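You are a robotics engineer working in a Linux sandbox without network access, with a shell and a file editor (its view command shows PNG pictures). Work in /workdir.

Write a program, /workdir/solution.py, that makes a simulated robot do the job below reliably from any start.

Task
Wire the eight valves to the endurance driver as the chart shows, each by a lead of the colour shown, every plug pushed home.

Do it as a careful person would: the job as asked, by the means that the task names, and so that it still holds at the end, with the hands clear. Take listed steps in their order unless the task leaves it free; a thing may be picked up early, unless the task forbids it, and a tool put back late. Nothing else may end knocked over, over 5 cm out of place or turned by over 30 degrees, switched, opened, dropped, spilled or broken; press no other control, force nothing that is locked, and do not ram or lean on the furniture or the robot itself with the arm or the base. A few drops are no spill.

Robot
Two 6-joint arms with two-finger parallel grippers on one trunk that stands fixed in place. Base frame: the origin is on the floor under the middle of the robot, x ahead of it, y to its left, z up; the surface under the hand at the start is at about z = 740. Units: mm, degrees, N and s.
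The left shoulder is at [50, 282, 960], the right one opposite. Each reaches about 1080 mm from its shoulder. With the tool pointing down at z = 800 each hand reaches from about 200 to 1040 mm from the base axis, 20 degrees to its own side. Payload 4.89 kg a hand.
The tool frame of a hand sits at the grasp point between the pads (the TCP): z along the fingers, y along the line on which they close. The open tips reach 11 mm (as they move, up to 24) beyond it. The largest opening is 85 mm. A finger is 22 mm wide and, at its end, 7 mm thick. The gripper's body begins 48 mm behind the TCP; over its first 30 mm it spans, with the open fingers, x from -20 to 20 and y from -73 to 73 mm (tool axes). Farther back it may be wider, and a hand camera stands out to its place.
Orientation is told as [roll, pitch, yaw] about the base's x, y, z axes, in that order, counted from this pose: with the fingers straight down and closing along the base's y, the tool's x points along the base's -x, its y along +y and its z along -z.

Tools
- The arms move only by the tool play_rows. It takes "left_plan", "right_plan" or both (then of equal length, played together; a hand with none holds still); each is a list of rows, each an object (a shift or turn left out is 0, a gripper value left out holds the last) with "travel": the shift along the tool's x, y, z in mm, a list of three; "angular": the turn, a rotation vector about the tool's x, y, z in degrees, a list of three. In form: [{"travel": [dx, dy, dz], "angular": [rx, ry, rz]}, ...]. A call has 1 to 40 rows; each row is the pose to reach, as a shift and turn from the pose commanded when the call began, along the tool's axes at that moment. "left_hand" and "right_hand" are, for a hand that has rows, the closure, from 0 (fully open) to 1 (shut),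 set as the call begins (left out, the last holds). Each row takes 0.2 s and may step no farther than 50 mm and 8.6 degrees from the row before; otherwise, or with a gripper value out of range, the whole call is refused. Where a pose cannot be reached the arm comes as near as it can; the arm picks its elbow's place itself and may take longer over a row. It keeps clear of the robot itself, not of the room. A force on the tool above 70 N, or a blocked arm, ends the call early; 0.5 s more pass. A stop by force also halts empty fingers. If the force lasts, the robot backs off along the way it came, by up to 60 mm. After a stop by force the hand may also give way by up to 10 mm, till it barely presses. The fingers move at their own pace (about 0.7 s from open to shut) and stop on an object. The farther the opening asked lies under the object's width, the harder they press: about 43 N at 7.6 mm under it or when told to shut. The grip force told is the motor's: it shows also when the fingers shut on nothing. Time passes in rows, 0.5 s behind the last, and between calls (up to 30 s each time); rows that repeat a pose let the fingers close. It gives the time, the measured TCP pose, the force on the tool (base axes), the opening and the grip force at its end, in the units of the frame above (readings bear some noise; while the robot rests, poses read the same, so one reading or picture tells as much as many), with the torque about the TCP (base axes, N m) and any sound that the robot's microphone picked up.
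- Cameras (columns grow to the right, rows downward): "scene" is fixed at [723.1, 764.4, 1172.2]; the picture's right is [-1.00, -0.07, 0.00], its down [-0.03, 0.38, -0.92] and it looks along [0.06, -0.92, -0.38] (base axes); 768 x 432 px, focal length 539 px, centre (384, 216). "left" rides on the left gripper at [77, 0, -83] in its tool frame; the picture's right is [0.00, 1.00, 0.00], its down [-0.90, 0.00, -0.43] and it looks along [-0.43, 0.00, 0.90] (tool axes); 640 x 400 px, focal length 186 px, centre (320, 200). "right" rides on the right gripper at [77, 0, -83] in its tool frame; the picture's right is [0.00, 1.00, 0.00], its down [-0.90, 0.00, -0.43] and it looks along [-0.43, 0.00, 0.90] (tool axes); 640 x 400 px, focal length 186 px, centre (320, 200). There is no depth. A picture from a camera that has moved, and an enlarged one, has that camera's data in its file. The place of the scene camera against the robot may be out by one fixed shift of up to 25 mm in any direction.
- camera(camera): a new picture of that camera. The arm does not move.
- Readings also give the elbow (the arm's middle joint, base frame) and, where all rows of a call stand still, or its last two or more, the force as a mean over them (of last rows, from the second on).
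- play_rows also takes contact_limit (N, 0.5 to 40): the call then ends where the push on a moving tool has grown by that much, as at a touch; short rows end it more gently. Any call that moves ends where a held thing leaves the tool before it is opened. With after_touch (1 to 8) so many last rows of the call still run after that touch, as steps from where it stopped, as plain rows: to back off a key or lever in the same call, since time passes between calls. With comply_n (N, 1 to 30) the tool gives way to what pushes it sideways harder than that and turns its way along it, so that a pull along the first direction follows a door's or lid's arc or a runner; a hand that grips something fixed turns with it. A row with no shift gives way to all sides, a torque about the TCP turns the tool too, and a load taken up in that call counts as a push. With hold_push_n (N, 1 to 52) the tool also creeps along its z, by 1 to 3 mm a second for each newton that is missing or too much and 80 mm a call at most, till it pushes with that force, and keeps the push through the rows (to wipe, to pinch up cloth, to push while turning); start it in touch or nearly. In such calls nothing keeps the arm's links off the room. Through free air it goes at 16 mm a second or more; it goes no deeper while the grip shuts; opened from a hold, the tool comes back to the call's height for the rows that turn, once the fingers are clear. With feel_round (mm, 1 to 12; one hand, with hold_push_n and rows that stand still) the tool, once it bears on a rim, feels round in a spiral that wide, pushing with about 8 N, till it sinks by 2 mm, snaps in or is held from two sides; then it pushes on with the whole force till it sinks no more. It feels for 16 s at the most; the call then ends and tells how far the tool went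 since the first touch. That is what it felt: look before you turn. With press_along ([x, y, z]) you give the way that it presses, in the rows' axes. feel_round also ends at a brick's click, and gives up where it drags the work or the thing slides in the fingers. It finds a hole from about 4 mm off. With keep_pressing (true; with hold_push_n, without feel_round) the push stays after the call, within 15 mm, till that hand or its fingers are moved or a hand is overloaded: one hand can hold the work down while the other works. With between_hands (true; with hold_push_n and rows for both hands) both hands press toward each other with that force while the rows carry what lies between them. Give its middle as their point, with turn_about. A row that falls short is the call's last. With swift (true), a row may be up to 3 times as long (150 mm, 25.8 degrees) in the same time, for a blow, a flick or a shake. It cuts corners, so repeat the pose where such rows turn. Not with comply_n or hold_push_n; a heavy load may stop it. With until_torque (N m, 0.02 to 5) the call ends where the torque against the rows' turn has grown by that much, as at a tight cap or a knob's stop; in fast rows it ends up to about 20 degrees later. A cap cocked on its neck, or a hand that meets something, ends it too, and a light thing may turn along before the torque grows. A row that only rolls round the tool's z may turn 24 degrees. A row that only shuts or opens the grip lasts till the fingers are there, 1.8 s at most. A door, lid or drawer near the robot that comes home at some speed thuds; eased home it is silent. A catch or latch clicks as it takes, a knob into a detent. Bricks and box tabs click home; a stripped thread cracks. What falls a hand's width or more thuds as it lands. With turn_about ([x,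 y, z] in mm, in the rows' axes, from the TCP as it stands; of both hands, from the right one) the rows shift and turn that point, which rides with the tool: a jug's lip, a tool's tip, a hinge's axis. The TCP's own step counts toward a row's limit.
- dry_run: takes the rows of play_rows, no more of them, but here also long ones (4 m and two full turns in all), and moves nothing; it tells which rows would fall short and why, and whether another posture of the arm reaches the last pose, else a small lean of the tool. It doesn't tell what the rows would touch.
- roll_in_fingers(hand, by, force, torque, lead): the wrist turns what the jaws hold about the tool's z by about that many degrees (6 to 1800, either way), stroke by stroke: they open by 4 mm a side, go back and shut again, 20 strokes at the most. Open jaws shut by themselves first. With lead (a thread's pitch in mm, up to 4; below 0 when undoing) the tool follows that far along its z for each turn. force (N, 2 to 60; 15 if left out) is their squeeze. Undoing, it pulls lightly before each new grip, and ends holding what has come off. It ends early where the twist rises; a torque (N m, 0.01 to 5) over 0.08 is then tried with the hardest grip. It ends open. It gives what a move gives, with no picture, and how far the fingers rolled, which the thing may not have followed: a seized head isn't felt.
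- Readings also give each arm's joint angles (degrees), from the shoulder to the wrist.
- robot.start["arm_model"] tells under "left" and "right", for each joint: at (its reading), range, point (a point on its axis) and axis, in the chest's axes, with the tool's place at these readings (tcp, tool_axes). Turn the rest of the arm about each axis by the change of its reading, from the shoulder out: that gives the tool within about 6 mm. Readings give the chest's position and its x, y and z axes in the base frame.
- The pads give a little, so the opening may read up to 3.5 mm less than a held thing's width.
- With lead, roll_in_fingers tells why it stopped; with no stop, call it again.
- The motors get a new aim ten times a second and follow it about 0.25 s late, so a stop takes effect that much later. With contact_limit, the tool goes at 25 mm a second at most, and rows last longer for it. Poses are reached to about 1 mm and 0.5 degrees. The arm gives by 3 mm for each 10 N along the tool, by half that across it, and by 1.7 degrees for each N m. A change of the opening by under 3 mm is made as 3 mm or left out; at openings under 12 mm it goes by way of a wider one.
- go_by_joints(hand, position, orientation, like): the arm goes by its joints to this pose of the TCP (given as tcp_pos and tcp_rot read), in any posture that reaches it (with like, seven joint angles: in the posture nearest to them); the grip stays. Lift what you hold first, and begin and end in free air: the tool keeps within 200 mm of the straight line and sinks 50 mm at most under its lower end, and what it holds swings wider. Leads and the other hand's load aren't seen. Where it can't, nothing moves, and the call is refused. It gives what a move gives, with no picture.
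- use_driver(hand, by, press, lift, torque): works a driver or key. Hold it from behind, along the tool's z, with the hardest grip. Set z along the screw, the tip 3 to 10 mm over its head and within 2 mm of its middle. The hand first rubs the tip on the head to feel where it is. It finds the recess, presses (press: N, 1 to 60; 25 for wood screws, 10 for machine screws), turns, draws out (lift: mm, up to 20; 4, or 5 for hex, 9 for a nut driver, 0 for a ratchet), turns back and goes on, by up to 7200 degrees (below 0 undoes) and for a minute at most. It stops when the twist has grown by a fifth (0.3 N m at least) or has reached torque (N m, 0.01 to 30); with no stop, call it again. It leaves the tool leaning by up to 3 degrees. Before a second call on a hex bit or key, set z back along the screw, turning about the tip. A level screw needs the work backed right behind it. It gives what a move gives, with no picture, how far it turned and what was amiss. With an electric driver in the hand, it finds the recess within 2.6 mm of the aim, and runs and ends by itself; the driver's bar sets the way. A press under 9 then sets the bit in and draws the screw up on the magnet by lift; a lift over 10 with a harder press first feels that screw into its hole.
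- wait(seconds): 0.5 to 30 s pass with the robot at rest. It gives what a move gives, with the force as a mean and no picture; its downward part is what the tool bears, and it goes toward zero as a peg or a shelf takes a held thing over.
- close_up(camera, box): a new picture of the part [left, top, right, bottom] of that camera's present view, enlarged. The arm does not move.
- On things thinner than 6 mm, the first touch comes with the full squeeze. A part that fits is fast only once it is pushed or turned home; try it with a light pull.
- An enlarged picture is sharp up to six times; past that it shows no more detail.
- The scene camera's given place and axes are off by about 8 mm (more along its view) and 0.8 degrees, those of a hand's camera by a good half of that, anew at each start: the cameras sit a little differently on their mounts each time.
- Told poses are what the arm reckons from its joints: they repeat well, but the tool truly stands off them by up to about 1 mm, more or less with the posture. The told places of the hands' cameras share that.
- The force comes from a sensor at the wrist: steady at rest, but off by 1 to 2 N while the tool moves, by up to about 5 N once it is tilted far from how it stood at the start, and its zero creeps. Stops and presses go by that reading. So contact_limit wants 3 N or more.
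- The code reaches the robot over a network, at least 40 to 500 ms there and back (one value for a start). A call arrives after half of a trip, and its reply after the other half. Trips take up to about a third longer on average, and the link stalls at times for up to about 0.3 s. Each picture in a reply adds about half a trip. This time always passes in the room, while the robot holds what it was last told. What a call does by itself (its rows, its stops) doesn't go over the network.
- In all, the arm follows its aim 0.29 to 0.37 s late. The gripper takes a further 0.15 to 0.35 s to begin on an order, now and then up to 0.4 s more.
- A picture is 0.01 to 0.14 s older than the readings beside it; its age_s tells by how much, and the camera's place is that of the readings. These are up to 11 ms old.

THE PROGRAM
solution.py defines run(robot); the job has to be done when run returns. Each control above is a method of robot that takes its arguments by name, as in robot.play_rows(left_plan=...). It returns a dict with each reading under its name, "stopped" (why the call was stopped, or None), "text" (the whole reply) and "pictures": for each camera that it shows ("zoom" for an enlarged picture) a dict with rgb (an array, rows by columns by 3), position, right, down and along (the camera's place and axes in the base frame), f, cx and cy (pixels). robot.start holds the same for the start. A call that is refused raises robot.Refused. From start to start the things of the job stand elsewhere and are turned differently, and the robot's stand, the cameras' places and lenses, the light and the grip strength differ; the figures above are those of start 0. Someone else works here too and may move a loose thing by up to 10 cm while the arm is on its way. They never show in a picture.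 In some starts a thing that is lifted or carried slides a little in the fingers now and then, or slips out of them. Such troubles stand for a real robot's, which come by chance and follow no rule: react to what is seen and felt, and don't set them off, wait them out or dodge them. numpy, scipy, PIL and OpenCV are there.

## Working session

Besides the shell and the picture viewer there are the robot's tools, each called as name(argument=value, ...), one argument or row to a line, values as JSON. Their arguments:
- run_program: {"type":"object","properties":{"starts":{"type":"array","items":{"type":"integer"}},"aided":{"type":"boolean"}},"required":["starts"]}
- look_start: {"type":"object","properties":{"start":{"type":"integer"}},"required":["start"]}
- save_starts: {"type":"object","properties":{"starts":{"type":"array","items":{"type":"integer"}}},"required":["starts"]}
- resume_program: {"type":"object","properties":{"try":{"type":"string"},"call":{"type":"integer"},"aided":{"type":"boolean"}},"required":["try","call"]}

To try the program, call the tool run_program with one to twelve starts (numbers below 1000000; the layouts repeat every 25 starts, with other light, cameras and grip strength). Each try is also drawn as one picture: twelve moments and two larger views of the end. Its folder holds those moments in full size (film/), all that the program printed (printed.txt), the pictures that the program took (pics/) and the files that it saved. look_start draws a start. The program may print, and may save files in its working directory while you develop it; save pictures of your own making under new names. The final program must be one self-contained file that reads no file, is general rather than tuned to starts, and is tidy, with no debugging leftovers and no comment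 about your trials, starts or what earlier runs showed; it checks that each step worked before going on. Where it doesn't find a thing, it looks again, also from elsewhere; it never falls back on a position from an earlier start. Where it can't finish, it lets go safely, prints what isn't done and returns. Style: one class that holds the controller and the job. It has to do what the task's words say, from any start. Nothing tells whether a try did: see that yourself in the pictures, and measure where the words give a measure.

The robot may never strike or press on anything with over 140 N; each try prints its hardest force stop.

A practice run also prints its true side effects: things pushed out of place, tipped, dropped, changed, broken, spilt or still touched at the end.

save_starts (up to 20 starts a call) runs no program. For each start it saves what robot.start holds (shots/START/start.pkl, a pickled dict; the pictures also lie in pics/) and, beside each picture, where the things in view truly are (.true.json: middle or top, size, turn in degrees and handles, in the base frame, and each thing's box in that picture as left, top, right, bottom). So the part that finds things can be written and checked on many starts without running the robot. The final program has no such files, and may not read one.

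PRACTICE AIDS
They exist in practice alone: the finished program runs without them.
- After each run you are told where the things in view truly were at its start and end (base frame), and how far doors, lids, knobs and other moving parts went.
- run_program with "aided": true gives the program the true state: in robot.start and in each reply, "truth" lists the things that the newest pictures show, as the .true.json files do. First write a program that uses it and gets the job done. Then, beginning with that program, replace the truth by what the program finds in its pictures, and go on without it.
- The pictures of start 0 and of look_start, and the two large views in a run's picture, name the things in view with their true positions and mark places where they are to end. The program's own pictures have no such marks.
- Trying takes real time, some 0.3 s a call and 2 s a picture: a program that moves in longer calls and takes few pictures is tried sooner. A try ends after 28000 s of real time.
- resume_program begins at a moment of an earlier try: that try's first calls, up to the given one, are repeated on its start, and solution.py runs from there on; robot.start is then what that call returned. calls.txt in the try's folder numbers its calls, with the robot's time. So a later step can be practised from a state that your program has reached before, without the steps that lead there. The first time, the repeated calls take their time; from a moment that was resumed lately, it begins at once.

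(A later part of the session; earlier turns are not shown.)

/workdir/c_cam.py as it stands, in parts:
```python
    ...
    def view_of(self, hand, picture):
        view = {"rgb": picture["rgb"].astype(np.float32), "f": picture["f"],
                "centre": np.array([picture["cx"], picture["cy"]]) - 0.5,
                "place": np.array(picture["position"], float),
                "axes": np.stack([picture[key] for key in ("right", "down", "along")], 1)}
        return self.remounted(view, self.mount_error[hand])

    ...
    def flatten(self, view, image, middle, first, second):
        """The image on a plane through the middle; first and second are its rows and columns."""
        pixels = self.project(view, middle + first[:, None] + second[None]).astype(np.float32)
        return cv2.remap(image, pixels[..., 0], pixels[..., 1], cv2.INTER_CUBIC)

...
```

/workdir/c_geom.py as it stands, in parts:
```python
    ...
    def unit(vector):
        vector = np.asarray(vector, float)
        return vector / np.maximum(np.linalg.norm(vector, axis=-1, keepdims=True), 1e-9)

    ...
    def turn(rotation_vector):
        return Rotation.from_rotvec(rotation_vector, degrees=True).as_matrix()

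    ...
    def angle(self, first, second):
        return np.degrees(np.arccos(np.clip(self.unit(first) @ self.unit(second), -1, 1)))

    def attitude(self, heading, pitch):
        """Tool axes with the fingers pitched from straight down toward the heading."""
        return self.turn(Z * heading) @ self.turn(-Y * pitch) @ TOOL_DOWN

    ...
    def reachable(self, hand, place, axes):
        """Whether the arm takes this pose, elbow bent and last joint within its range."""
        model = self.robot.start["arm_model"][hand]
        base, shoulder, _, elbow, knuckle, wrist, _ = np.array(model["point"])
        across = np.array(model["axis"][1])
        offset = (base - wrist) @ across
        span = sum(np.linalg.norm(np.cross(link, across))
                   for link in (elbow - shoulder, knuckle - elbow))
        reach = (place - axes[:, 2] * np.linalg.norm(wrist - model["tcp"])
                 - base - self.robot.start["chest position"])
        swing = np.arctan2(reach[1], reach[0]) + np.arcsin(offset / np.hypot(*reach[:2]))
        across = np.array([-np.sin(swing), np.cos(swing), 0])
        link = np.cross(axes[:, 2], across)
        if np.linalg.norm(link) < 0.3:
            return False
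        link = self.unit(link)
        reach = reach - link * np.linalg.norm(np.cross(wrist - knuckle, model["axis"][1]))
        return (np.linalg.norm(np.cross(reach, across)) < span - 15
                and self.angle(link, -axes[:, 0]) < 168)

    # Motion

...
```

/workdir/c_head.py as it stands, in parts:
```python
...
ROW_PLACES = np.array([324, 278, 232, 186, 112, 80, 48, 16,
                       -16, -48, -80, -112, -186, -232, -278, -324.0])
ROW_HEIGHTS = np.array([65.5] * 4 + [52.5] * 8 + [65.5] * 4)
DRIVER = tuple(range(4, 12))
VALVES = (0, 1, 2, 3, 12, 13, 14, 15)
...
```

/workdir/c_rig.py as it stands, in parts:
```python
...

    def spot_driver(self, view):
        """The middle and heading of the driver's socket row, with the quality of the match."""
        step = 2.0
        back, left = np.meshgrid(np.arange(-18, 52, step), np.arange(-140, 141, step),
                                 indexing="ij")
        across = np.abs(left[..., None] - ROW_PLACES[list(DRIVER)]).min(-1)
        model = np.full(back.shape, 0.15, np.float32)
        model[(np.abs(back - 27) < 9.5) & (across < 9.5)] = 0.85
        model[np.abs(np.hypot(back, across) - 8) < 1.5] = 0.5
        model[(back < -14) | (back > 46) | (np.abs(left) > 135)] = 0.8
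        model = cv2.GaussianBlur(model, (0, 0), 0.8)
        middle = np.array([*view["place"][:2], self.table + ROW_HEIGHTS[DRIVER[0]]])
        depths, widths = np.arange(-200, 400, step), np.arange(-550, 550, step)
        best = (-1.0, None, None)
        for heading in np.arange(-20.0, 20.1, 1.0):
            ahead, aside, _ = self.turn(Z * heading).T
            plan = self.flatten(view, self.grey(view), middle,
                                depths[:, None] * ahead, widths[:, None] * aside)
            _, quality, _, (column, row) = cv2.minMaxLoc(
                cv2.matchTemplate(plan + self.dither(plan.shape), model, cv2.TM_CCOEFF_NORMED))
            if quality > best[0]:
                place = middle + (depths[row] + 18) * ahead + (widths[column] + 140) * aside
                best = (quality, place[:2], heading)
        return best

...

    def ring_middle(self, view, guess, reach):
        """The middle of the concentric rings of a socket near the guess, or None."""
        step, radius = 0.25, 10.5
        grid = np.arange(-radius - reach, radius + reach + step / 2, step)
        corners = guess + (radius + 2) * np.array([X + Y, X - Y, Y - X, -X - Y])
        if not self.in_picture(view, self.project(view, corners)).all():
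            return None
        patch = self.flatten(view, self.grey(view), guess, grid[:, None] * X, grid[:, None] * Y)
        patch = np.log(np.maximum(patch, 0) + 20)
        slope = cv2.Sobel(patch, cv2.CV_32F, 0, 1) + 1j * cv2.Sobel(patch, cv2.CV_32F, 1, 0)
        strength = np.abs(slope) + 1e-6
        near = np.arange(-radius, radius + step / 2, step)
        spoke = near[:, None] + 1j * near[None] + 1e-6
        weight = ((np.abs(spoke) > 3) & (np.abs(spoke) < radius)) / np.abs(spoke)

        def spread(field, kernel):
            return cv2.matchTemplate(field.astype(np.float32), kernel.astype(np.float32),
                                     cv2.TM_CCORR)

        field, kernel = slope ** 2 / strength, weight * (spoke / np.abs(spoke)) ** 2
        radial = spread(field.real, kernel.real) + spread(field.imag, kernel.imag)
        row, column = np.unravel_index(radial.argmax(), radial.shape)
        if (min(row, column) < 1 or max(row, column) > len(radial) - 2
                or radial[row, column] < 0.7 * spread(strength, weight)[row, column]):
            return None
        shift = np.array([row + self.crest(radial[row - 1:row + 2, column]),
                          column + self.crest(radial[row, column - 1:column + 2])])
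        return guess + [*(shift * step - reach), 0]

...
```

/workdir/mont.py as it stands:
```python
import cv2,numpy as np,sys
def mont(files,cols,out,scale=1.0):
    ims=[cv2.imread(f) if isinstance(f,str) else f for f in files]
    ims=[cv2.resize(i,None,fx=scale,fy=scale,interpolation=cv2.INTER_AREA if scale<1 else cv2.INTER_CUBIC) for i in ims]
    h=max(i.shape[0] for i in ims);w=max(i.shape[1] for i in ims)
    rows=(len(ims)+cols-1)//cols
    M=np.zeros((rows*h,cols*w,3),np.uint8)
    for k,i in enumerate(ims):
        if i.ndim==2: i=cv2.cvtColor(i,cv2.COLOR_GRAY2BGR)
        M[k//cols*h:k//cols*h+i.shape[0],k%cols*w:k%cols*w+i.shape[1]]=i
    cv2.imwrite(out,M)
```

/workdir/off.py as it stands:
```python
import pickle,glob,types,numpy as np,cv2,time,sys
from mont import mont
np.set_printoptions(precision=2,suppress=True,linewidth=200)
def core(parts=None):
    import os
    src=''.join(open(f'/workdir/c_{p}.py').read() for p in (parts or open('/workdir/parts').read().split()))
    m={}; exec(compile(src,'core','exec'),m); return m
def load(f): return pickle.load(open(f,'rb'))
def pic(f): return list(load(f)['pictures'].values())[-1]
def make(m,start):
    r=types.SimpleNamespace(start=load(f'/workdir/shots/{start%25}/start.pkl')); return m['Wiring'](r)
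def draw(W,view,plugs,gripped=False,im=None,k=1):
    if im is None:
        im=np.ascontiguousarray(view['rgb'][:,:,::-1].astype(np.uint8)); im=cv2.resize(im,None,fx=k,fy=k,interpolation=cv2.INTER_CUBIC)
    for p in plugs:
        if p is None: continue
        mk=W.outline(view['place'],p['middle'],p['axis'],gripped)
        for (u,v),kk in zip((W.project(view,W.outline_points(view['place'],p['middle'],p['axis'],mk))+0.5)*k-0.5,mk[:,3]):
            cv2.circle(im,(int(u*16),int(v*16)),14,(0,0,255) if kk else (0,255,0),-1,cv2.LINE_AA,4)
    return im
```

View /workdir/v/a.png

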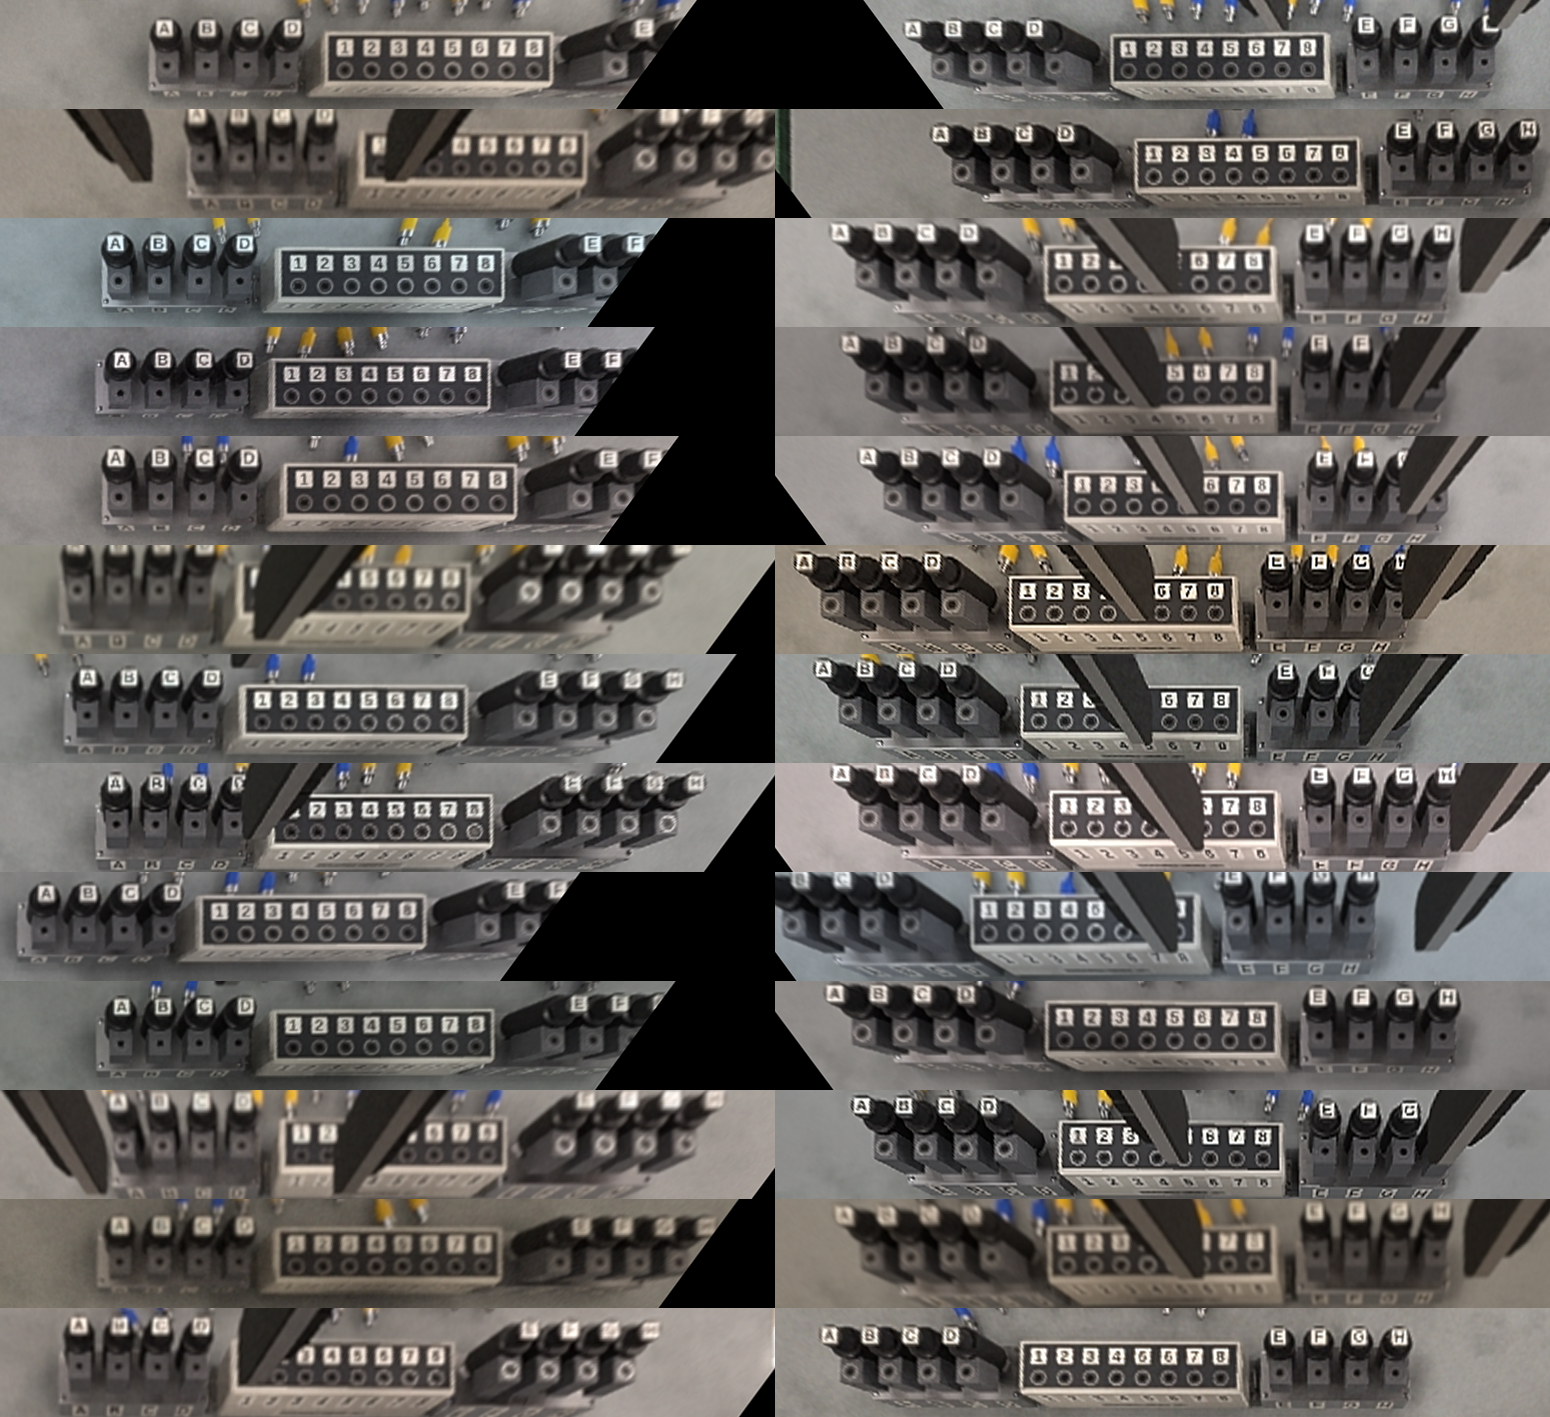

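```bash
cd /workdir; python - <<'E'
import re
s=open('c_rig.py').read()
a=s.index('    def spot_driver'); b=s.index('    def ring_middle')
new='''    def spot_rig(self, views):
        """The middle and heading of the socket row, and how many of its white labels show."""
        step = 2.0
        depths, widths = np.arange(450, 1000, step), np.arange(-700, 700, step)
        marks = {}
        for height in np.unique(LABEL_HEIGHTS):
            marks[height] = np.zeros((len(depths), len(widths)), np.float32)
            for view in views:
                plan = np.log(20 + np.maximum(0, self.flatten(
                    view, view["rgb"].min(2), Z * (self.table + height),
                    depths[:, None] * X, widths[:, None] * Y)))
                label, border = cv2.blur(plan, (8, 8)), cv2.blur(plan, (14, 14))
                border = (border * 196 - label * 64) / 132
                marks[height] = np.maximum(marks[height], np.clip((label - border) * 3 - 0.3, 0, 1))
            marks[height] = cv2.blur(cv2.dilate(marks[height], np.ones((3, 3))), (3, 3))
        best = (-1.0, None, None)
        for heading in np.arange(-15.0, 15.1, 0.5):
            offsets = np.stack([LABEL_DEPTHS, ROW_PLACES], 1) @ self.turn(Z * heading)[:2, :2].T
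            count = sum(np.roll(marks[height], -np.round(offset / step).astype(int), (0, 1))
                        for height, offset in zip(LABEL_HEIGHTS, offsets))
            row, column = np.unravel_index(count.argmax(), count.shape)
            if count[row, column] > best[0]:
                best = (count[row, column], np.array([depths[row], widths[column]]), heading)
        return best

'''
open('c_rig.py','w').write(s[:a]+new+s[b:])
s=open('c_head.py').read()
s=s.replace('''DRIVER = tuple''','''LABEL_DEPTHS = np.array([33.0] * 4 + [27.0] * 8 + [33.0] * 4)
LABEL_HEIGHTS = np.array([84.0] * 4 + [52.5] * 8 + [84.0] * 4)
DRIVER = tuple''')
open('c_head.py','w').write(s)
E
cat > t7.py <<'E'
from off import *
import json
m=core()
for s in range(0,25):
    W=make(m,s); t=time.time()
    vs=[W.view_of(h,W.robot.start['pictures'][h]) for h in ('left','right')]
    print(s,W.spot_rig(vs),[np.round([r[0],*r[1]],1) for r in (W.spot_rig([v]) for v in vs)],round(time.time()-t,1))
E
python t7.py; python - <<'E'
import json
d=json.load(open('/workdir/shots/0/pics/'+[f for f in __import__('os').listdir('/workdir/shots/0/pics') if 'scene' in f and 'true' in f][0]))
print(str(d)[:1500])
E
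```

```text
0 (np.float32(15.397307), array([706., -44.]), np.float64(0.0)) [array([ 13.8, 460. , 242. ]), array([ 11.3, 704. , -50. ])] 0.4
1 (np.float32(16.0), array([710.,  10.]), np.float64(-0.5)) [array([ 16., 714.,   6.]), array([ 15.7, 708. ,   8. ])] 0.3
2 (np.float32(16.0), array([710., -86.]), np.float64(0.5)) [array([ 13.7, 718. , -86. ]), array([ 16., 710., -86.])] 0.3
3 (np.float32(15.0), array([714.,   6.]), np.float64(-0.5)) [array([ 14., 716.,   6.]), array([ 13.1, 712. ,   8. ])] 0.4
4 (np.float32(15.977884), array([710.,  12.]), np.float64(0.0)) [array([ 14., 708.,  10.]), array([ 13.3, 710. ,  20. ])] 0.3
5 (np.float32(16.0), array([708., -42.]), np.float64(-0.5)) [array([ 15., 706., -38.]), array([ 15.9, 710. , -44. ])] 0.3
6 (np.float32(14.630705), array([708.,  18.]), np.float64(0.5)) [array([ 14., 460., 294.]), array([ 13., 708.,  16.])] 0.4
7 (np.float32(15.992293), array([710.,  58.]), np.float64(0.0)) [array([ 15.2, 710. ,  56. ]), array([ 13.3, 712. ,  36. ])] 0.3
8 (np.float32(13.334971), array([710.,  -4.]), np.float64(1.5)) [array([ 13.1, 996. , 298. ]), array([  9.6, 702. ,  36. ])] 0.3
9 (np.float32(15.873999), array([706.,  12.]), np.float64(0.0)) [array([ 15., 708.,  10.]), array([ 15.3, 706. ,  14. ])] 0.4
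10 (np.float32(14.355478), array([710.,  64.]), np.float64(0.0)) [array([ 12.6, 720. ,  56. ]), array([ 14.3, 710. ,  64. ])] 0.3
11 (np.float32(16.0), array([ 992., -576.]), np.float64(-1.0)) [array([ 12.1, 710. , -34. ]), array([ 15., 710., -38.])] 0.3
12 (np.float32(16.0), array([706.,  56.]), np.float64(0.0)) [array([ 16., 706.,  56.]), array([ 11.3, 706. ,  54. ])] 0.3
13 (np.float32(16.0), array([704.,  10.]), np.float64(-0.5)) [array([ 15.6, 702. ,  10. ]), array([ 10.6, 702. ,  12. ])] 0.3
14 (np.float32(15.959963), array([708.,  14.]), np.float64(0.0)) [array([ 13.5, 706. ,  20. ]), array([ 14.4, 714. ,  14. ])] 0.3
15 (np.float32(16.0), array([712., -88.]), np.float64(0.0)) [array([  13.4,  712. , -102. ]), array([ 16., 712., -88.])] 0.3
16 (np.float32(16.0), array([716., 106.]), np.float64(0.0)) [array([ 14., 714., 104.]), array([ 14.4, 718. , 108. ])] 0.4
17 (np.float32(14.85655), array([710.,  16.]), np.float64(0.5)) [array([ 14.9, 710. ,  16. ]), array([ 13.6, 706. ,   4. ])] 0.4
18 (np.float32(15.85383), array([714.,  14.]), np.float64(1.0)) [array([ 13.4, 710. ,  18. ]), array([ 14.1, 720. ,  16. ])] 0.4
19 (np.float32(14.674741), array([712., -38.]), np.float64(-1.0)) [array([ 14., 714., -38.]), array([ 13.3, 708. , -44. ])] 0.4
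20 (np.float32(15.0038595), array([708.,   4.]), np.float64(0.5)) [array([ 13.5, 708. ,   4. ]), array([ 13.7, 708. ,   6. ])] 0.4
21 (np.float32(14.735354), array([712.,  20.]), np.float64(-1.0)) [array([ 13.9, 714. ,  24. ]), array([ 10.6, 704. ,   6. ])] 0.4
22 (np.float32(16.0), array([708.,  12.]), np.float64(0.0)) [array([ 15.9, 708. ,  14. ]), array([ 14., 710.,  14.])] 0.4
23 (np.float32(15.630743), array([704.,  12.]), np.float64(0.0)) [array([ 13.6, 704. ,  12. ]), array([  12.9,  468. , -278. ])] 0.3
24 (np.float32(15.390699), array([706.,  58.]), np.float64(-0.5)) [array([ 12.3, 704. ,  66. ]), array([ 13., 706.,  56.])] 0.4
{'time_s': 0.0, 'things': [{'name': 'yellow test lead', 'centre': [1026.0, 246.0, 743.0], 'corners': [[941.0, 233.0, 747.0], [1089.0, 217.0, 742.0], [1093.0, 255.0, 742.0], [948.0, 281.0, 747.0]], 'top_z': 747.0, 'box': [117, 352, 240, 392]}, {'name': 'yellow plug', 'centre': [924.0, 284.0, 747.0], 'size': [14.0, 14.0, 51.0], 'yaw': -98.0, 'tilt': 90, 'foot_top_z': [740.0, 754.0], 'box': [223, 385, 265, 402]}, {'name': 'yellow plug', 'centre': [918.0, 237.0, 747.0], 'size': [14.0, 14.0, 51.0], 'yaw': -98.0, 'tilt': 90, 'foot_top_z': [740.0, 754.0], 'box': [240, 360, 280, 375]}, {'name': 'blue test lead', 'centre': [1008.0, 135.0, 743.0], 'corners': [[924.0, 132.0, 747.0], [1063.0, 102.0, 742.0], [1074.0, 136.0, 742.0], [935.0, 180.0, 747.0]], 'top_z': 747.0, 'box': [172, 307, 274, 342]}, {'name': 'blue plug', 'centre': [913.0, 186.0, 747.0], 'size': [14.0, 14.0, 51.0], 'yaw': -105.0, 'tilt': 90, 'foot_top_z': [740.0, 754.0], 'box': [256, 336, 292, 352]}, {'name': 'blue plug', 'centre': [901.0, 138.0, 747.0], 'size': [14.0, 14.0, 51.0], 'yaw': -106.0, 'tilt': 90, 'foot_top_z': [740.0, 754.0], 'box': [273, 317, 307, 332]}, {'name': 'blue test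 lead', 'centre': [933.0, -13.0, 743.0], 'corners': [[850.0, -30.0, 747.0], [992.0, -37.0, 742.0], [998.0, -2.0, 742.0], [854.0, 18.0, 747.0]], 'top_z': 747.0, 'box': [249, 265, 339, 285]}, {'name': 'blue plug', 'centre': [831.0, 20.0, 747.0], 'size': [14.0, 14.0, 51.0], 'yaw': -95.0, 'tilt': 90, 'foot_top_z': [740.0, 754.0], 'box': [333, 2
```

```bash
cd /workdir; python - <<'E'
s=open('c_rig.py').read()
a=s.index('                label, border = cv2.blur(plan, (8, 8))'); b=s.index('            marks[height] = cv2.blur(cv2.dilate')
s=s[:a]+'''                sides = [np.roll(cv2.blur(plan, size), shift, axis)
                         for axis, size in enumerate([(7, 2), (2, 7)]) for shift in (-6, 6)]
                contrast = cv2.blur(plan, (7, 7)) - np.max(sides, 0)
                marks[height] = np.maximum(marks[height], np.clip(4 * contrast - 0.2, 0, 1))
'''+s[b:]
open('c_rig.py','w').write(s)
E
python t7.py
```

```text
0 (np.float32(14.666667), array([706., -46.]), np.float64(0.0)) [array([ 12.7, 706. , -48. ]), array([  8.8, 706. , -20. ])] 0.4
1 (np.float32(14.728963), array([716.,   4.]), np.float64(-0.5)) [array([ 14.7, 716. ,   4. ]), array([ 13.5, 708. ,  10. ])] 0.4
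2 (np.float32(15.849201), array([710., -86.]), np.float64(0.5)) [array([ 13., 720., -90.]), array([ 15.8, 710. , -86. ])] 0.4
3 (np.float32(14.75541), array([716.,   8.]), np.float64(0.0)) [array([ 10.7, 718. ,   6. ]), array([ 11.7, 716. ,   8. ])] 0.4
4 (np.float32(15.076979), array([710.,  12.]), np.float64(0.0)) [array([ 14., 710.,  10.]), array([  9.5, 712. ,  20. ])] 0.4
5 (np.float32(16.0), array([710., -42.]), np.float64(0.0)) [array([ 14.8, 708. , -40. ]), array([ 15.2, 710. , -42. ])] 0.4
6 (np.float32(13.656889), array([708.,  16.]), np.float64(0.5)) [array([  9.3, 708. ,  20. ]), array([ 12.4, 708. ,  16. ])] 0.4
7 (np.float32(14.389824), array([710.,  56.]), np.float64(0.0)) [array([ 11.5, 710. ,  56. ]), array([  8., 712., 104.])] 0.4
8 (np.float32(9.733771), array([708.,   8.]), np.float64(-1.0)) [array([  7.9, 712. , -34. ]), array([  7.5, 704. ,  36. ])] 0.4
9 (np.float32(14.999934), array([708.,  16.]), np.float64(0.5)) [array([ 13.7, 710. ,   6. ]), array([ 15., 708.,  16.])] 0.4
10 (np.float32(13.737285), array([708.,  64.]), np.float64(0.0)) [array([  7.8, 724. ,  52. ]), array([ 13.7, 708. ,  64. ])] 0.4
11 (np.float32(15.7627125), array([712., -36.]), np.float64(0.0)) [array([ 11.8, 710. , -36. ]), array([ 14.4, 712. , -36. ])] 0.4
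12 (np.float32(15.85648), array([708.,  54.]), np.float64(-0.5)) [array([ 15.9, 708. ,  54. ]), array([  8., 708.,  58.])] 0.4
13 (np.float32(15.225978), array([704.,  10.]), np.float64(0.0)) [array([ 14.7, 704. ,  10. ]), array([  6.9, 704. ,  14. ])] 0.4
14 (np.float32(13.850922), array([710.,  14.]), np.float64(0.0)) [array([ 10.8, 706. ,  22. ]), array([ 13.2, 712. ,  14. ])] 0.4
15 (np.float32(16.0), array([714., -88.]), np.float64(0.0)) [array([  8., 714., -68.]), array([ 16., 714., -88.])] 0.4
16 (np.float32(15.827526), array([718., 104.]), np.float64(0.5)) [array([ 13.8, 716. , 104. ]), array([ 11.3, 720. , 110. ])] 0.4
17 (np.float32(11.819249), array([712.,  16.]), np.float64(0.5)) [array([ 11.7, 712. ,  16. ]), array([ 11.6, 710. ,   4. ])] 0.4
18 (np.float32(11.739085), array([716.,  14.]), np.float64(1.5)) [array([ 10.9, 712. ,  18. ]), array([  7.5, 720. ,  16. ])] 0.4
19 (np.float32(13.539505), array([716., -38.]), np.float64(0.0)) [array([ 13.5, 716. , -38. ]), array([ 12.1, 710. , -42. ])] 0.4
20 (np.float32(14.1258135), array([710.,   6.]), np.float64(0.5)) [array([ 12., 712.,   6.]), array([ 11.6, 708. ,   6. ])] 0.4
21 (np.float32(11.475513), array([714.,  22.]), np.float64(0.0)) [array([ 11.5, 714. ,  22. ]), array([  7.2, 706. ,   8. ])] 0.4
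22 (np.float32(15.770557), array([710.,  14.]), np.float64(0.0)) [array([ 15.7, 710. ,  14. ]), array([ 12.4, 712. ,  16. ])] 0.4
23 (np.float32(14.5509405), array([706.,  10.]), np.float64(0.5)) [array([ 12.1, 704. ,  14. ]), array([  9.7, 712. ,   4. ])] 0.4
24 (np.float32(12.103402), array([706.,  58.]), np.float64(-0.5)) [array([  8.1, 706. ,  66. ]), array([  9.4, 706. ,  56. ])] 0.4
```

```bash
cd /workdir; cat > t8.py <<'E'
from off import *
m=core(); W=make(m,0)
am=W.robot.start['arm_model']['left']; print(np.round(am['point'],0),am['tcp'],am['range'])
for y,hd in ((-60,-30),(60,-30),(-60,0),(160,-20)):
  print('y',y,'heading',hd,' max z by pitch')
  for x in (760,800,840):
    out=[]
    for p in (10,20,30,40,50,60,75):
        zs=[z for z in range(900,1600,10) if W.reachable('left',np.array([x,y,z],float),W.attitude(hd,p))]
        out.append(max(zs) if zs else 0)
    print('  ',x,out)
print('pick: min pitch by x,y')
for hd in (-35,0,35):
  for y in (-100,0,100,250,450):
    out=[]
    for x in (790,820,850,880,910,940,1000):
        ps=[p for p in range(-30,60,5) if all(W.reachable('left',np.array([x,y,z],float),W.attitude(hd,p)) for z in (765,830))]
        out.append(min(ps) if ps else None)
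    print(hd,y,out)
E
python t8.py
```

```text
[[ 60. 420.   0.]
 [ 50. 282.   0.]
 [ 50. 282.   0.]
 [204. 403. 400.]
 [577. 377. 282.]
 [568. 250. 282.]
 [668. 243. 182.]] [668.1, 243.0, 40.3] [[-170.0, 170.0], [-95.0, 112.0], [0.0, 0.0], [2.0, 164.0], [-66.0, 273.0], [-170.0, 170.0], [-175.0, 175.0]]
y -60 heading -30  max z by pitch
   760 [0, 1000, 1110, 1200, 1280, 1350, 1440]
   800 [0, 0, 1040, 1140, 1230, 1300, 1400]
   840 [0, 0, 940, 1070, 1170, 1260, 1360]
y 60 heading -30  max z by pitch
   760 [1030, 1130, 1210, 1280, 1350, 1410, 1500]
   800 [930, 1060, 1150, 1240, 1310, 1380, 1470]
   840 [0, 970, 1090, 1180, 1260, 1330, 1430]
y -60 heading 0  max z by pitch
   760 [0, 950, 1060, 1140, 1210, 1280, 1370]
   800 [0, 0, 970, 1080, 1160, 1230, 1330]
   840 [0, 0, 0, 990, 1090, 1180, 1280]
y 160 heading -20  max z by pitch
   760 [1110, 1190, 1260, 1330, 1390, 1450, 1530]
   800 [1040, 1130, 1210, 1290, 1350, 1420, 1500]
   840 [940, 1060, 1160, 1240, 1310, 1380, 1470]
pick: min pitch by x,y
-35 -100 [25, 30, 35, 40, 50, 55, None]
-35 0 [10, 15, 25, 30, 35, 40, None]
-35 100 [0, 5, 15, 20, 25, 35, 50]
-35 250 [-10, -5, 5, 10, 20, 25, 40]
-35 450 [-20, -10, 0, 5, 15, 25, 45]
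0 -100 [30, 35, 45, 50, None, None, None]
0 0 [15, 20, 25, 30, 40, 50, None]
0 100 [0, 10, 15, 20, 25, 35, 50]
0 250 [-10, -5, 5, 10, 15, 25, 35]
0 450 [-15, -5, 0, 5, 15, 20, 35]
35 -100 [None, None, None, None, None, None, None]
35 0 [25, 40, None, None, None, None, None]
35 100 [0, 10, 25, 35, 50, None, None]
35 250 [-15, -5, 5, 15, 25, 35, None]
35 450 [-15, -10, 0, 5, 15, 25, 40]
```

```bash
cd /workdir; cat kin.py; python - <<'E'
from off import *
m=core(); W=make(m,0)
for h in ('left','right'):
    am=W.robot.start['arm_model'][h]
    for k,v in am.items(): print(k,np.round(v,2).tolist())
E
grep -n "mv " runs/007_start0/printed.txt | cut -c1-200
```

```text
import numpy as np
from scipy.spatial.transform import Rotation as Rot
def rot(ax,deg): return Rot.from_rotvec(np.asarray(ax,float)*deg,degrees=True).as_matrix()
def pick_R(az,tilt):
    # az: azimuth of plug tail (0 = +x); tilt: lean of the gripper body toward the tail
    return rot([0,0,1],az)@rot([0,1,0],tilt)@np.diag([-1.,1.,-1.])
def ik(side,p,R):
    # side +1 left; returns span of shoulder-wrist1, j1, j5, j6
    z=R[:,2]; w=np.array(p,float)-242*z-np.array([60,420*side,960.])
    r=np.hypot(w[0],w[1]); a=np.arctan2(w[1],w[0])+side*np.arcsin(134/r)
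    n=np.array([-np.sin(a),np.cos(a),0]); rad=np.array([np.cos(a),np.sin(a),0])
    l=np.cross(z,n); l/=np.linalg.norm(l)
    q=w-100*l
    return np.hypot(q@rad,q[2]), np.degrees(a), np.degrees(np.arccos(z@n)), np.degrees(np.arctan2(l@R[:,1],-l@R[:,0]))
if __name__=='__main__':
    print(ik(1,[668.2,243,1000.3],pick_R(0,0)), np.hypot(np.hypot(577.3-60,376.8-420),282.4))
    for az in (0,30,60,90,-60,-90):
        print('tail az',az,' max back tilt; rows y, cols x=640,700,780,800,830,860,890,920,950')
        for y in (450,350,250,150,75,0,-75):
            out=[]
            for x in (640,700,780,800,830,860,890,920,950):
                best=None
                for t in range(-60,61,2):
                    R=pick_R(az,t); p=np.array([x,y,747.])-18*R[:,2]
                    if ik(1,p,R)[0]<808: best=t
                out.append(best)
            print('  ',y,out)
at [4.0, 19.94, 0.0, 87.44, 107.37, 89.98, 3.99]
range [[-170.0, 170.0], [-95.0, 112.0], [0.0, 0.0], [2.0, 164.0], [-66.0, 273.0], [-170.0, 170.0], [-175.0, 175.0]]
point [[60.0, 420.0, 0.0], [50.4, 282.3, 0.0], [50.4, 282.3, 0.0], [204.1, 402.9, 399.5], [577.3, 376.8, 282.4], [568.4, 250.1, 282.4], [668.2, 243.1, 182.4]]
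axis [[0.0, 0.0, -1.0], [0.07, 1.0, 0.0], [0.0, 0.0, 0.0], [0.07, 1.0, 0.0], [-0.07, -1.0, 0.0], [1.0, -0.07, -0.0], [0.0, 0.0, 1.0]]
2:mv [928.  283.4 765.5] err [-0.1 -0.4  0.1] [-0.1 -0.1  0.1] F [0.1, -0.6, 0.5] w 26.5 0.1 stop None t 4.5 real 1.3 []
3:mv [928.  283.4 765.5] err [-0.1 -0.4  0.1] [-0.1 -0.1  0.1] F [0.0, -0.8, 0.7] w 14.0 42.9 stop None t 6.7 real 2.3 []
4:mv [934.8 283.9 885.2] err [ 0.1  0.4 -0.2] [-0.2  0.2  0.1] F [-0.1, -0.7, -0.1] w 14.0 42.7 stop None t 9.1 real 4.2 []
5:mv [ 931.7  284.3 1004.4] err [-0.2 -0.   0.4] [-0.1  0.3  0.2] F [0.0, -0.5, 0.3] w 14.0 43.0 stop None t 11.3 real 4.7 []
6:mv [ 918.8  284.7 1123. ] err [-0.5 -0.2 -0.6] [-0.1 -0.1  0. ] F [-0.4, -0.5, 0.3] w 14.0 42.5 stop None t 13.9 real 5.6 []
7:mv [ 820.8  250.  1216. ] err [-0.   0.1 -0.7] [-0.2  0.2  0.2] F [0.1, -0.2, 0.0] w 14.0 43.2 stop None t 16.3 real 4.8 []
8:mv [ 760.   150.  1318.5] err [ 17.7  31.7 -32. ] [ 0.  -9.8  0.1] F [-0.3, 0.0, 0.3] w 14.0 42.4 stop None t 19.3 real 5.1 []Traceback (most recent call last):
  File "<stdin>", line 5, in <module>
    return _wrapfunc(a, 'round', decimals=decimals, out=out)
    return _wrapit(obj, method, *args, **kwds)
    result = getattr(arr, method)(*args, **kwds)
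numpy._core._exceptions._UFuncOutputCastingError: Cannot cast ufunc 'multiply' output from dtype('float64') to dtype('bool') with casting rule 'same_kind'
```

```bash
cd /workdir; python - <<'E'
s=open('c_geom.py').read()
a=s.index('        model = self.robot.start["arm_model"][hand]'); b=s.index('    # Motion')
s=s[:a]+'''        model = self.robot.start["arm_model"][hand]
        base, shoulder, _, elbow, knuckle, wrist, flange = np.array(model["point"])
        hinge, spindle = np.array(model["axis"])[[1, 5]]
        span = sum(np.linalg.norm(np.cross(link, hinge))
                   for link in (elbow - shoulder, knuckle - elbow))
        reach = (place - axes[:, 2] * np.linalg.norm(np.cross(model["tcp"] - wrist, spindle))
                 - base - self.robot.start["chest position"])
        swing = (np.arctan2(reach[1], reach[0])
                 + np.arcsin((base - wrist) @ hinge / np.hypot(*reach[:2])))
        hinge = np.array([-np.sin(swing), np.cos(swing), 0])
        link = np.cross(axes[:, 2], hinge)
        if np.linalg.norm(link) < 0.3:
            return False
        reach = reach - self.unit(link) * abs((flange - wrist) @ spindle)
        return (np.linalg.norm(np.cross(reach, hinge)) < span - 15
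                and self.angle(link, -axes[:, 0]) < 168)

'''+s[b:]
open('c_geom.py','w').write(s)
E
python t8.py; python - <<'E'
from off import *
m=core(); W=make(m,0)
am=W.robot.start['arm_model']['right']; print(np.round(am['point']),np.round(am['axis'],2))
for hd in (-30,0,30):
  for y in (-100,0,100,250,450):
    out=[]
    for x in (790,820,850,880,910,940,1000):
        ps=[p for p in range(-30,60,5) if all(W.reachable('right',np.array([x,-y,z],float),W.attitude(-hd,p)) for z in (765,830))]
        out.append(min(ps) if ps else None)
    print(hd,y,out)
E
```

```text
[[ 60. 420.   0.]
 [ 50. 282.   0.]
 [ 50. 282.   0.]
 [204. 403. 400.]
 [577. 377. 282.]
 [568. 250. 282.]
 [668. 243. 182.]] [668.1, 243.0, 40.3] [[-170.0, 170.0], [-95.0, 112.0], [0.0, 0.0], [2.0, 164.0], [-66.0, 273.0], [-170.0, 170.0], [-175.0, 175.0]]
y -60 heading -30  max z by pitch
   760 [1130, 1220, 1290, 1360, 1420, 1480, 1550]
   800 [1060, 1160, 1250, 1320, 1390, 1440, 1510]
   840 [970, 1100, 1190, 1270, 1340, 1400, 1470]
y 60 heading -30  max z by pitch
   760 [1220, 1300, 1360, 1430, 1480, 1540, 1590]
   800 [1170, 1250, 1320, 1390, 1450, 1510, 1570]
   840 [1110, 1200, 1280, 1350, 1410, 1470, 1540]
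y -60 heading 0  max z by pitch
   760 [1120, 1190, 1260, 1320, 1380, 1430, 1490]
   800 [1050, 1140, 1210, 1280, 1340, 1390, 1450]
   840 [950, 1070, 1150, 1230, 1290, 1350, 1410]
y 160 heading -20  max z by pitch
   760 [1270, 1340, 1400, 1460, 1520, 1570, 1590]
   800 [1230, 1300, 1370, 1430, 1490, 1540, 1590]
   840 [1170, 1250, 1330, 1390, 1450, 1510, 1580]
pick: min pitch by x,y
-35 -100 [0, 5, 10, 20, 25, 35, None]
-35 0 [-10, -5, 0, 5, 15, 20, 35]
-35 100 [-20, -15, -10, -5, 5, 10, 25]
-35 250 [-30, -25, -20, -15, -5, 0, 15]
-35 450 [-30, -30, -30, -20, -10, -5, 15]
0 -100 [0, 5, 15, 20, 30, 45, None]
0 0 [-15, -5, 0, 5, 15, 20, 45]
0 100 [-25, -15, -10, -5, 5, 10, 25]
0 250 [-30, -25, -20, -10, -5, 0, 15]
0 450 [-30, -30, -20, -15, -10, -5, 10]
35 -100 [-5, 15, 35, None, None, None, None]
35 0 [-25, -15, 0, 10, 25, None, None]
35 100 [-30, -30, -15, -5, 5, 15, None]
35 250 [-30, -30, -25, -20, -10, 0, 20]
35 450 [-30, -30, -25, -20, -10, -5, 15]
[[  60. -420.    0.]
 [  50. -282.    0.]
 [  50. -282.    0.]
 [ 174. -405.  409.]
 [ 544. -379.  281.]
 [ 535. -252.  281.]
 [ 634. -245.  181.]] [[ 0.    0.    1.  ]
 [-0.07  1.    0.  ]
 [ 0.    0.    0.  ]
 [-0.07  1.    0.  ]
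 [ 0.07 -1.    0.  ]
 [-1.   -0.07 -0.  ]
 [ 0.    0.   -1.  ]]
-30 -100 [0, 5, 10, 20, 25, 35, None]
-30 0 [-10, -5, 0, 5, 15, 20, 35]
-30 100 [-20, -15, -10, -5, 5, 10, 25]
-30 250 [-30, -25, -20, -15, -5, 0, 15]
-30 450 [-30, -30, -25, -20, -10, -5, 10]
0 -100 [0, 5, 15, 20, 30, 45, None]
0 0 [-15, -5, 0, 5, 15, 20, 45]
0 100 [-25, -15, -10, -5, 5, 10, 25]
0 250 [-30, -25, -20, -10, -5, 0, 15]
0 450 [-30, -30, -20, -15, -10, -5, 10]
30 -100 [0, 10, 25, None, None, None, None]
30 0 [-25, -10, 0, 10, 20, 35, None]
30 100 [-30, -25, -15, -5, 5, 15, 45]
30 250 [-30, -30, -25, -15, -10, 0, 20]
30 450 [-30, -30, -25, -20, -10, -5, 10]
```

```bash
cd /workdir; sed -n '/^def run/,$p' runs/006_start0/solution.py; cat runs/005_start0/printed.txt | cut -c1-220 | tail -22; python - <<'E'
from off import *
r=load('runs/006_start0/left1.pkl'); print(r.keys()); print(r['text'][:600]); print(r['state'].keys()); print(r['state']['text'])
E
```

```text
def run(robot):
    D=Dev(robot)
    def both(p,az,t,mid=50):
        D.move2({h:([p[0],mid+sg*p[1],p[2]],pick_R(az*sg,t)) for h,sg in (('left',1),('right',-1))},hold=1,grip=0)
    both([860,230,1020],0,-10)
    for h in ('left','right'):
        D.cam(h,h+'0')
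        for k,b in enumerate(([170,50,330,150],[310,50,470,150],[170,140,330,240],[310,140,470,240])): D.zoom(h,b,h+'0z%d'%k)
    both([790,190,900],0,15)
    for h in ('left','right'): D.cam(h,h+'1')
    both([730,190,900],0,-35)
    for h in ('left','right'): D.cam(h,h+'2')
    both([750,170,900],45,10)
    for h in ('left','right'): D.cam(h,h+'3')
    both([750,260,900],-45,10)
    for h in ('left','right'): D.cam(h,h+'4')
    both([780,190,1050],0,-75)
    for h in ('left','right'):
        D.cam(h,h+'5')
    D.zoom('left',[130,70,370,220],'left5z')
    D.zoom('right',[270,70,510,220],'right5z')
mv [833.8 103.9 770.8] err [-0.5  0.  -0.1] [ 0.1  0.1 -0. ] F [0.3, -0.6, 0.2] w 26.5 0.0 stop None t 3.9 real 1.9 []
mv [833.8 103.9 760.8] err [-0.4  0.   4.7] [ 0. -0.  0.] F [0.4, -0.2, 0.4] w 26.5 0.1 stop stopped in row 5 (left hand): the force on the tool changed by as much as was asked; the commanded pose now lies on the row's l
mv [833.4 103.9 766.5] err [0.1 0.3 0.1] [ 0. -0.  0.] F [0.2, -0.6, 0.1] w 14.0 42.7 stop None t 7.3 real 3.5 []
grip point [-0.46378334 -0.38467535 20.16714276]
mv [833.6 103.8 866.6] err [ 0.6 -0.  -0.7] [-0.   0.1  0. ] F [0.1, -0.7, -0.8] w 14.0 42.8 stop None t 9.2 real 5.5 []
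mv [689.1 191.2 880.1] err [-0.3 -0.2  0.2] [0.1 0.2 0.1] F [-1.8, 0.4, 1.7] w 14.0 42.8 stop None t 12.6 real 14.6 []
mv [689.1 191.2 843.1] err [ 0.1 -0.4 -0.4] [ 0.   0.2 -0. ] F [-1.5, 0.9, 2.1] w 14.0 43.2 stop None t 14.7 real 7.2 []
mv [689.1 191.2 840.1] err [-0.1 -0.2 -0.2] [ 0.   0.1 -0. ] F [-1.3, 0.2, 2.6] w 14.0 43.0 stop None t 16.2 real 3.9 []
mv [689.1 191.2 838.1] err [1.2 0.5 0.4] [ 0.1 -0.1  0.1] F [1.3, 2.0, 3.9] w 14.0 42.9 stop None t 17.4 real 3.2 []
mv [689.1 191.2 836.1] err [1.  0.4 1.4] [ 0.  -0.3  0. ] F [1.4, 0.7, 6.7] w 14.0 42.8 stop None t 18.6 real 4.6 []
mv [689.1 191.2 834.1] err [1.  0.4 1.5] [ 0.  -0.3  0. ] F [2.0, 0.6, 7.6] w 14.0 42.4 stop None t 19.8 real 5.8 []
mv [689.1 191.2 832.1] err [0.9 0.6 2.8] [-0.  -0.5  0. ] F [1.9, 0.6, 9.8] w 14.0 42.7 stop None t 21.0 real 3.6 []
mv [689.1 191.2 830.1] err [0.8 0.7 4. ] [-0.  -0.7  0. ] F [1.4, 1.0, 13.1] w 14.0 42.7 stop None t 22.2 real 2.8 []
mv [689.1 191.2 828.1] err [0.8 0.3 5.3] [ 0.1 -0.9  0.2] F [1.2, 2.9, 14.9] w 14.0 42.8 stop None t 23.4 real 2.8 []
mv [689.1 191.2 826.1] err [0.6 0.6 6.7] [-0.  -1.1  0.1] F [1.4, 1.6, 17.7] w 14.0 43.0 stop None t 24.5 real 2.7 []
mv [689.1 191.2 824.1] err [0.9 0.6 4.8] [ 0.  -0.7  0.2] F [0.9, 1.0, 13.9] w 14.0 43.0 stop None t 25.7 real 4.4 ['heard: snap']
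mv [689.1 191.2 829.1] err [1.2 0.7 0. ] [ 0.  -0.1  0. ] F [2.0, 0.4, 3.3] w 14.0 42.4 stop None t 27.4 real 2.7 []
mv [689.1 191.2 830.1] err [ 1.3  0.7 -0.9] [ 0. -0. -0.] F [1.7, 0.2, 1.3] w 14.0 43.2 stop None t 28.6 real 2.0 []
mv [689.1 191.2 829.1] err [0.3 0.4 0.2] [ 0.   0.1 -0. ] F [-1.1, 0.7, 2.5] w 22.9 0.0 stop None t 30.0 real 2.1 []
mv [639.1 191.2 840.1] err [ 0.6 -0.2 -0.4] [-0.  -0.  -0.1] F [-1.2, 0.6, 1.8] w 22.9 0.0 stop None t 31.4 real 2.5 []
mv [650. 150. 950.] err [ 0.3  0.2 -0.3] [0.  0.1 0. ] F [-0.4, -0.1, 0.7] w 22.9 0.1 stop None t 34.0 real 2.7 []
mv [800. 150. 950.] err [0.4 0.3 0.3] [-0.1 -0.1  0. ] F [-0.3, -0.7, -0.5] w 22.9 0.0 stop None t 36.5 real 2.6 []
dict_keys(['stopped', 'text', 'taken', 'pictures', 'state'])
taken
dict_keys(['stopped', 'text', 'clock', 'left_tcp_pos', 'left_tcp_rot', 'left_force', 'left_moment', 'left_width', 'left_finger_force', 'left_joint angles', 'left_elbow', 'right_tcp_pos', 'right_tcp_rot', 'right_force', 'right_moment', 'right_width', 'right_finger_force', 'right_joint angles', 'right_elbow', "left joints allow a turn about the tool's z of", "right joints allow a turn about the tool's z of", 'chest position', 'chest axes'])
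clock: 6.7
left_tcp_pos: [789.2, 240.2, 899.8]
left_tcp_rot: [-0.1, 15.1, -0.1]
left_force: [0.4, 0.0, -0.2]
left_moment: [-0.01, 0.04, -0.02]
left_width: 0.0
left_finger_force: 32.2
left_joint angles: [3.3, 49.0, 0.0, 52.7, 86.6, 89.0, 3.1]
left_elbow: [380.0, 395.0, 1239.1]
right_tcp_pos: [790.1, -140.5, 900.3]
right_tcp_rot: [0.1, 15.0, -0.1]
right_force: [0.0, 0.1, -0.2]
right_moment: [-0.02, 0.03, 0.04]
right_width: 0.0
right_finger_force: 23.6
right_joint angles: [10.2, 54.0, 0.0, 43.3, 82.5, 87.3, 10.0]
right_elbow: [396.8, -351.8, 1210.0]
left joints allow a turn about the tool's z of: [170.0, -170.0]
right joints allow a turn about the tool's z of: [160.0, -180.0]
chest position: [-0.0, 0.1, 960.0]
chest axes: [[1.0, 0.0, 0.0], [0.0, 1.0, 0.0], [0.0, 0.0, 1.0]]
```

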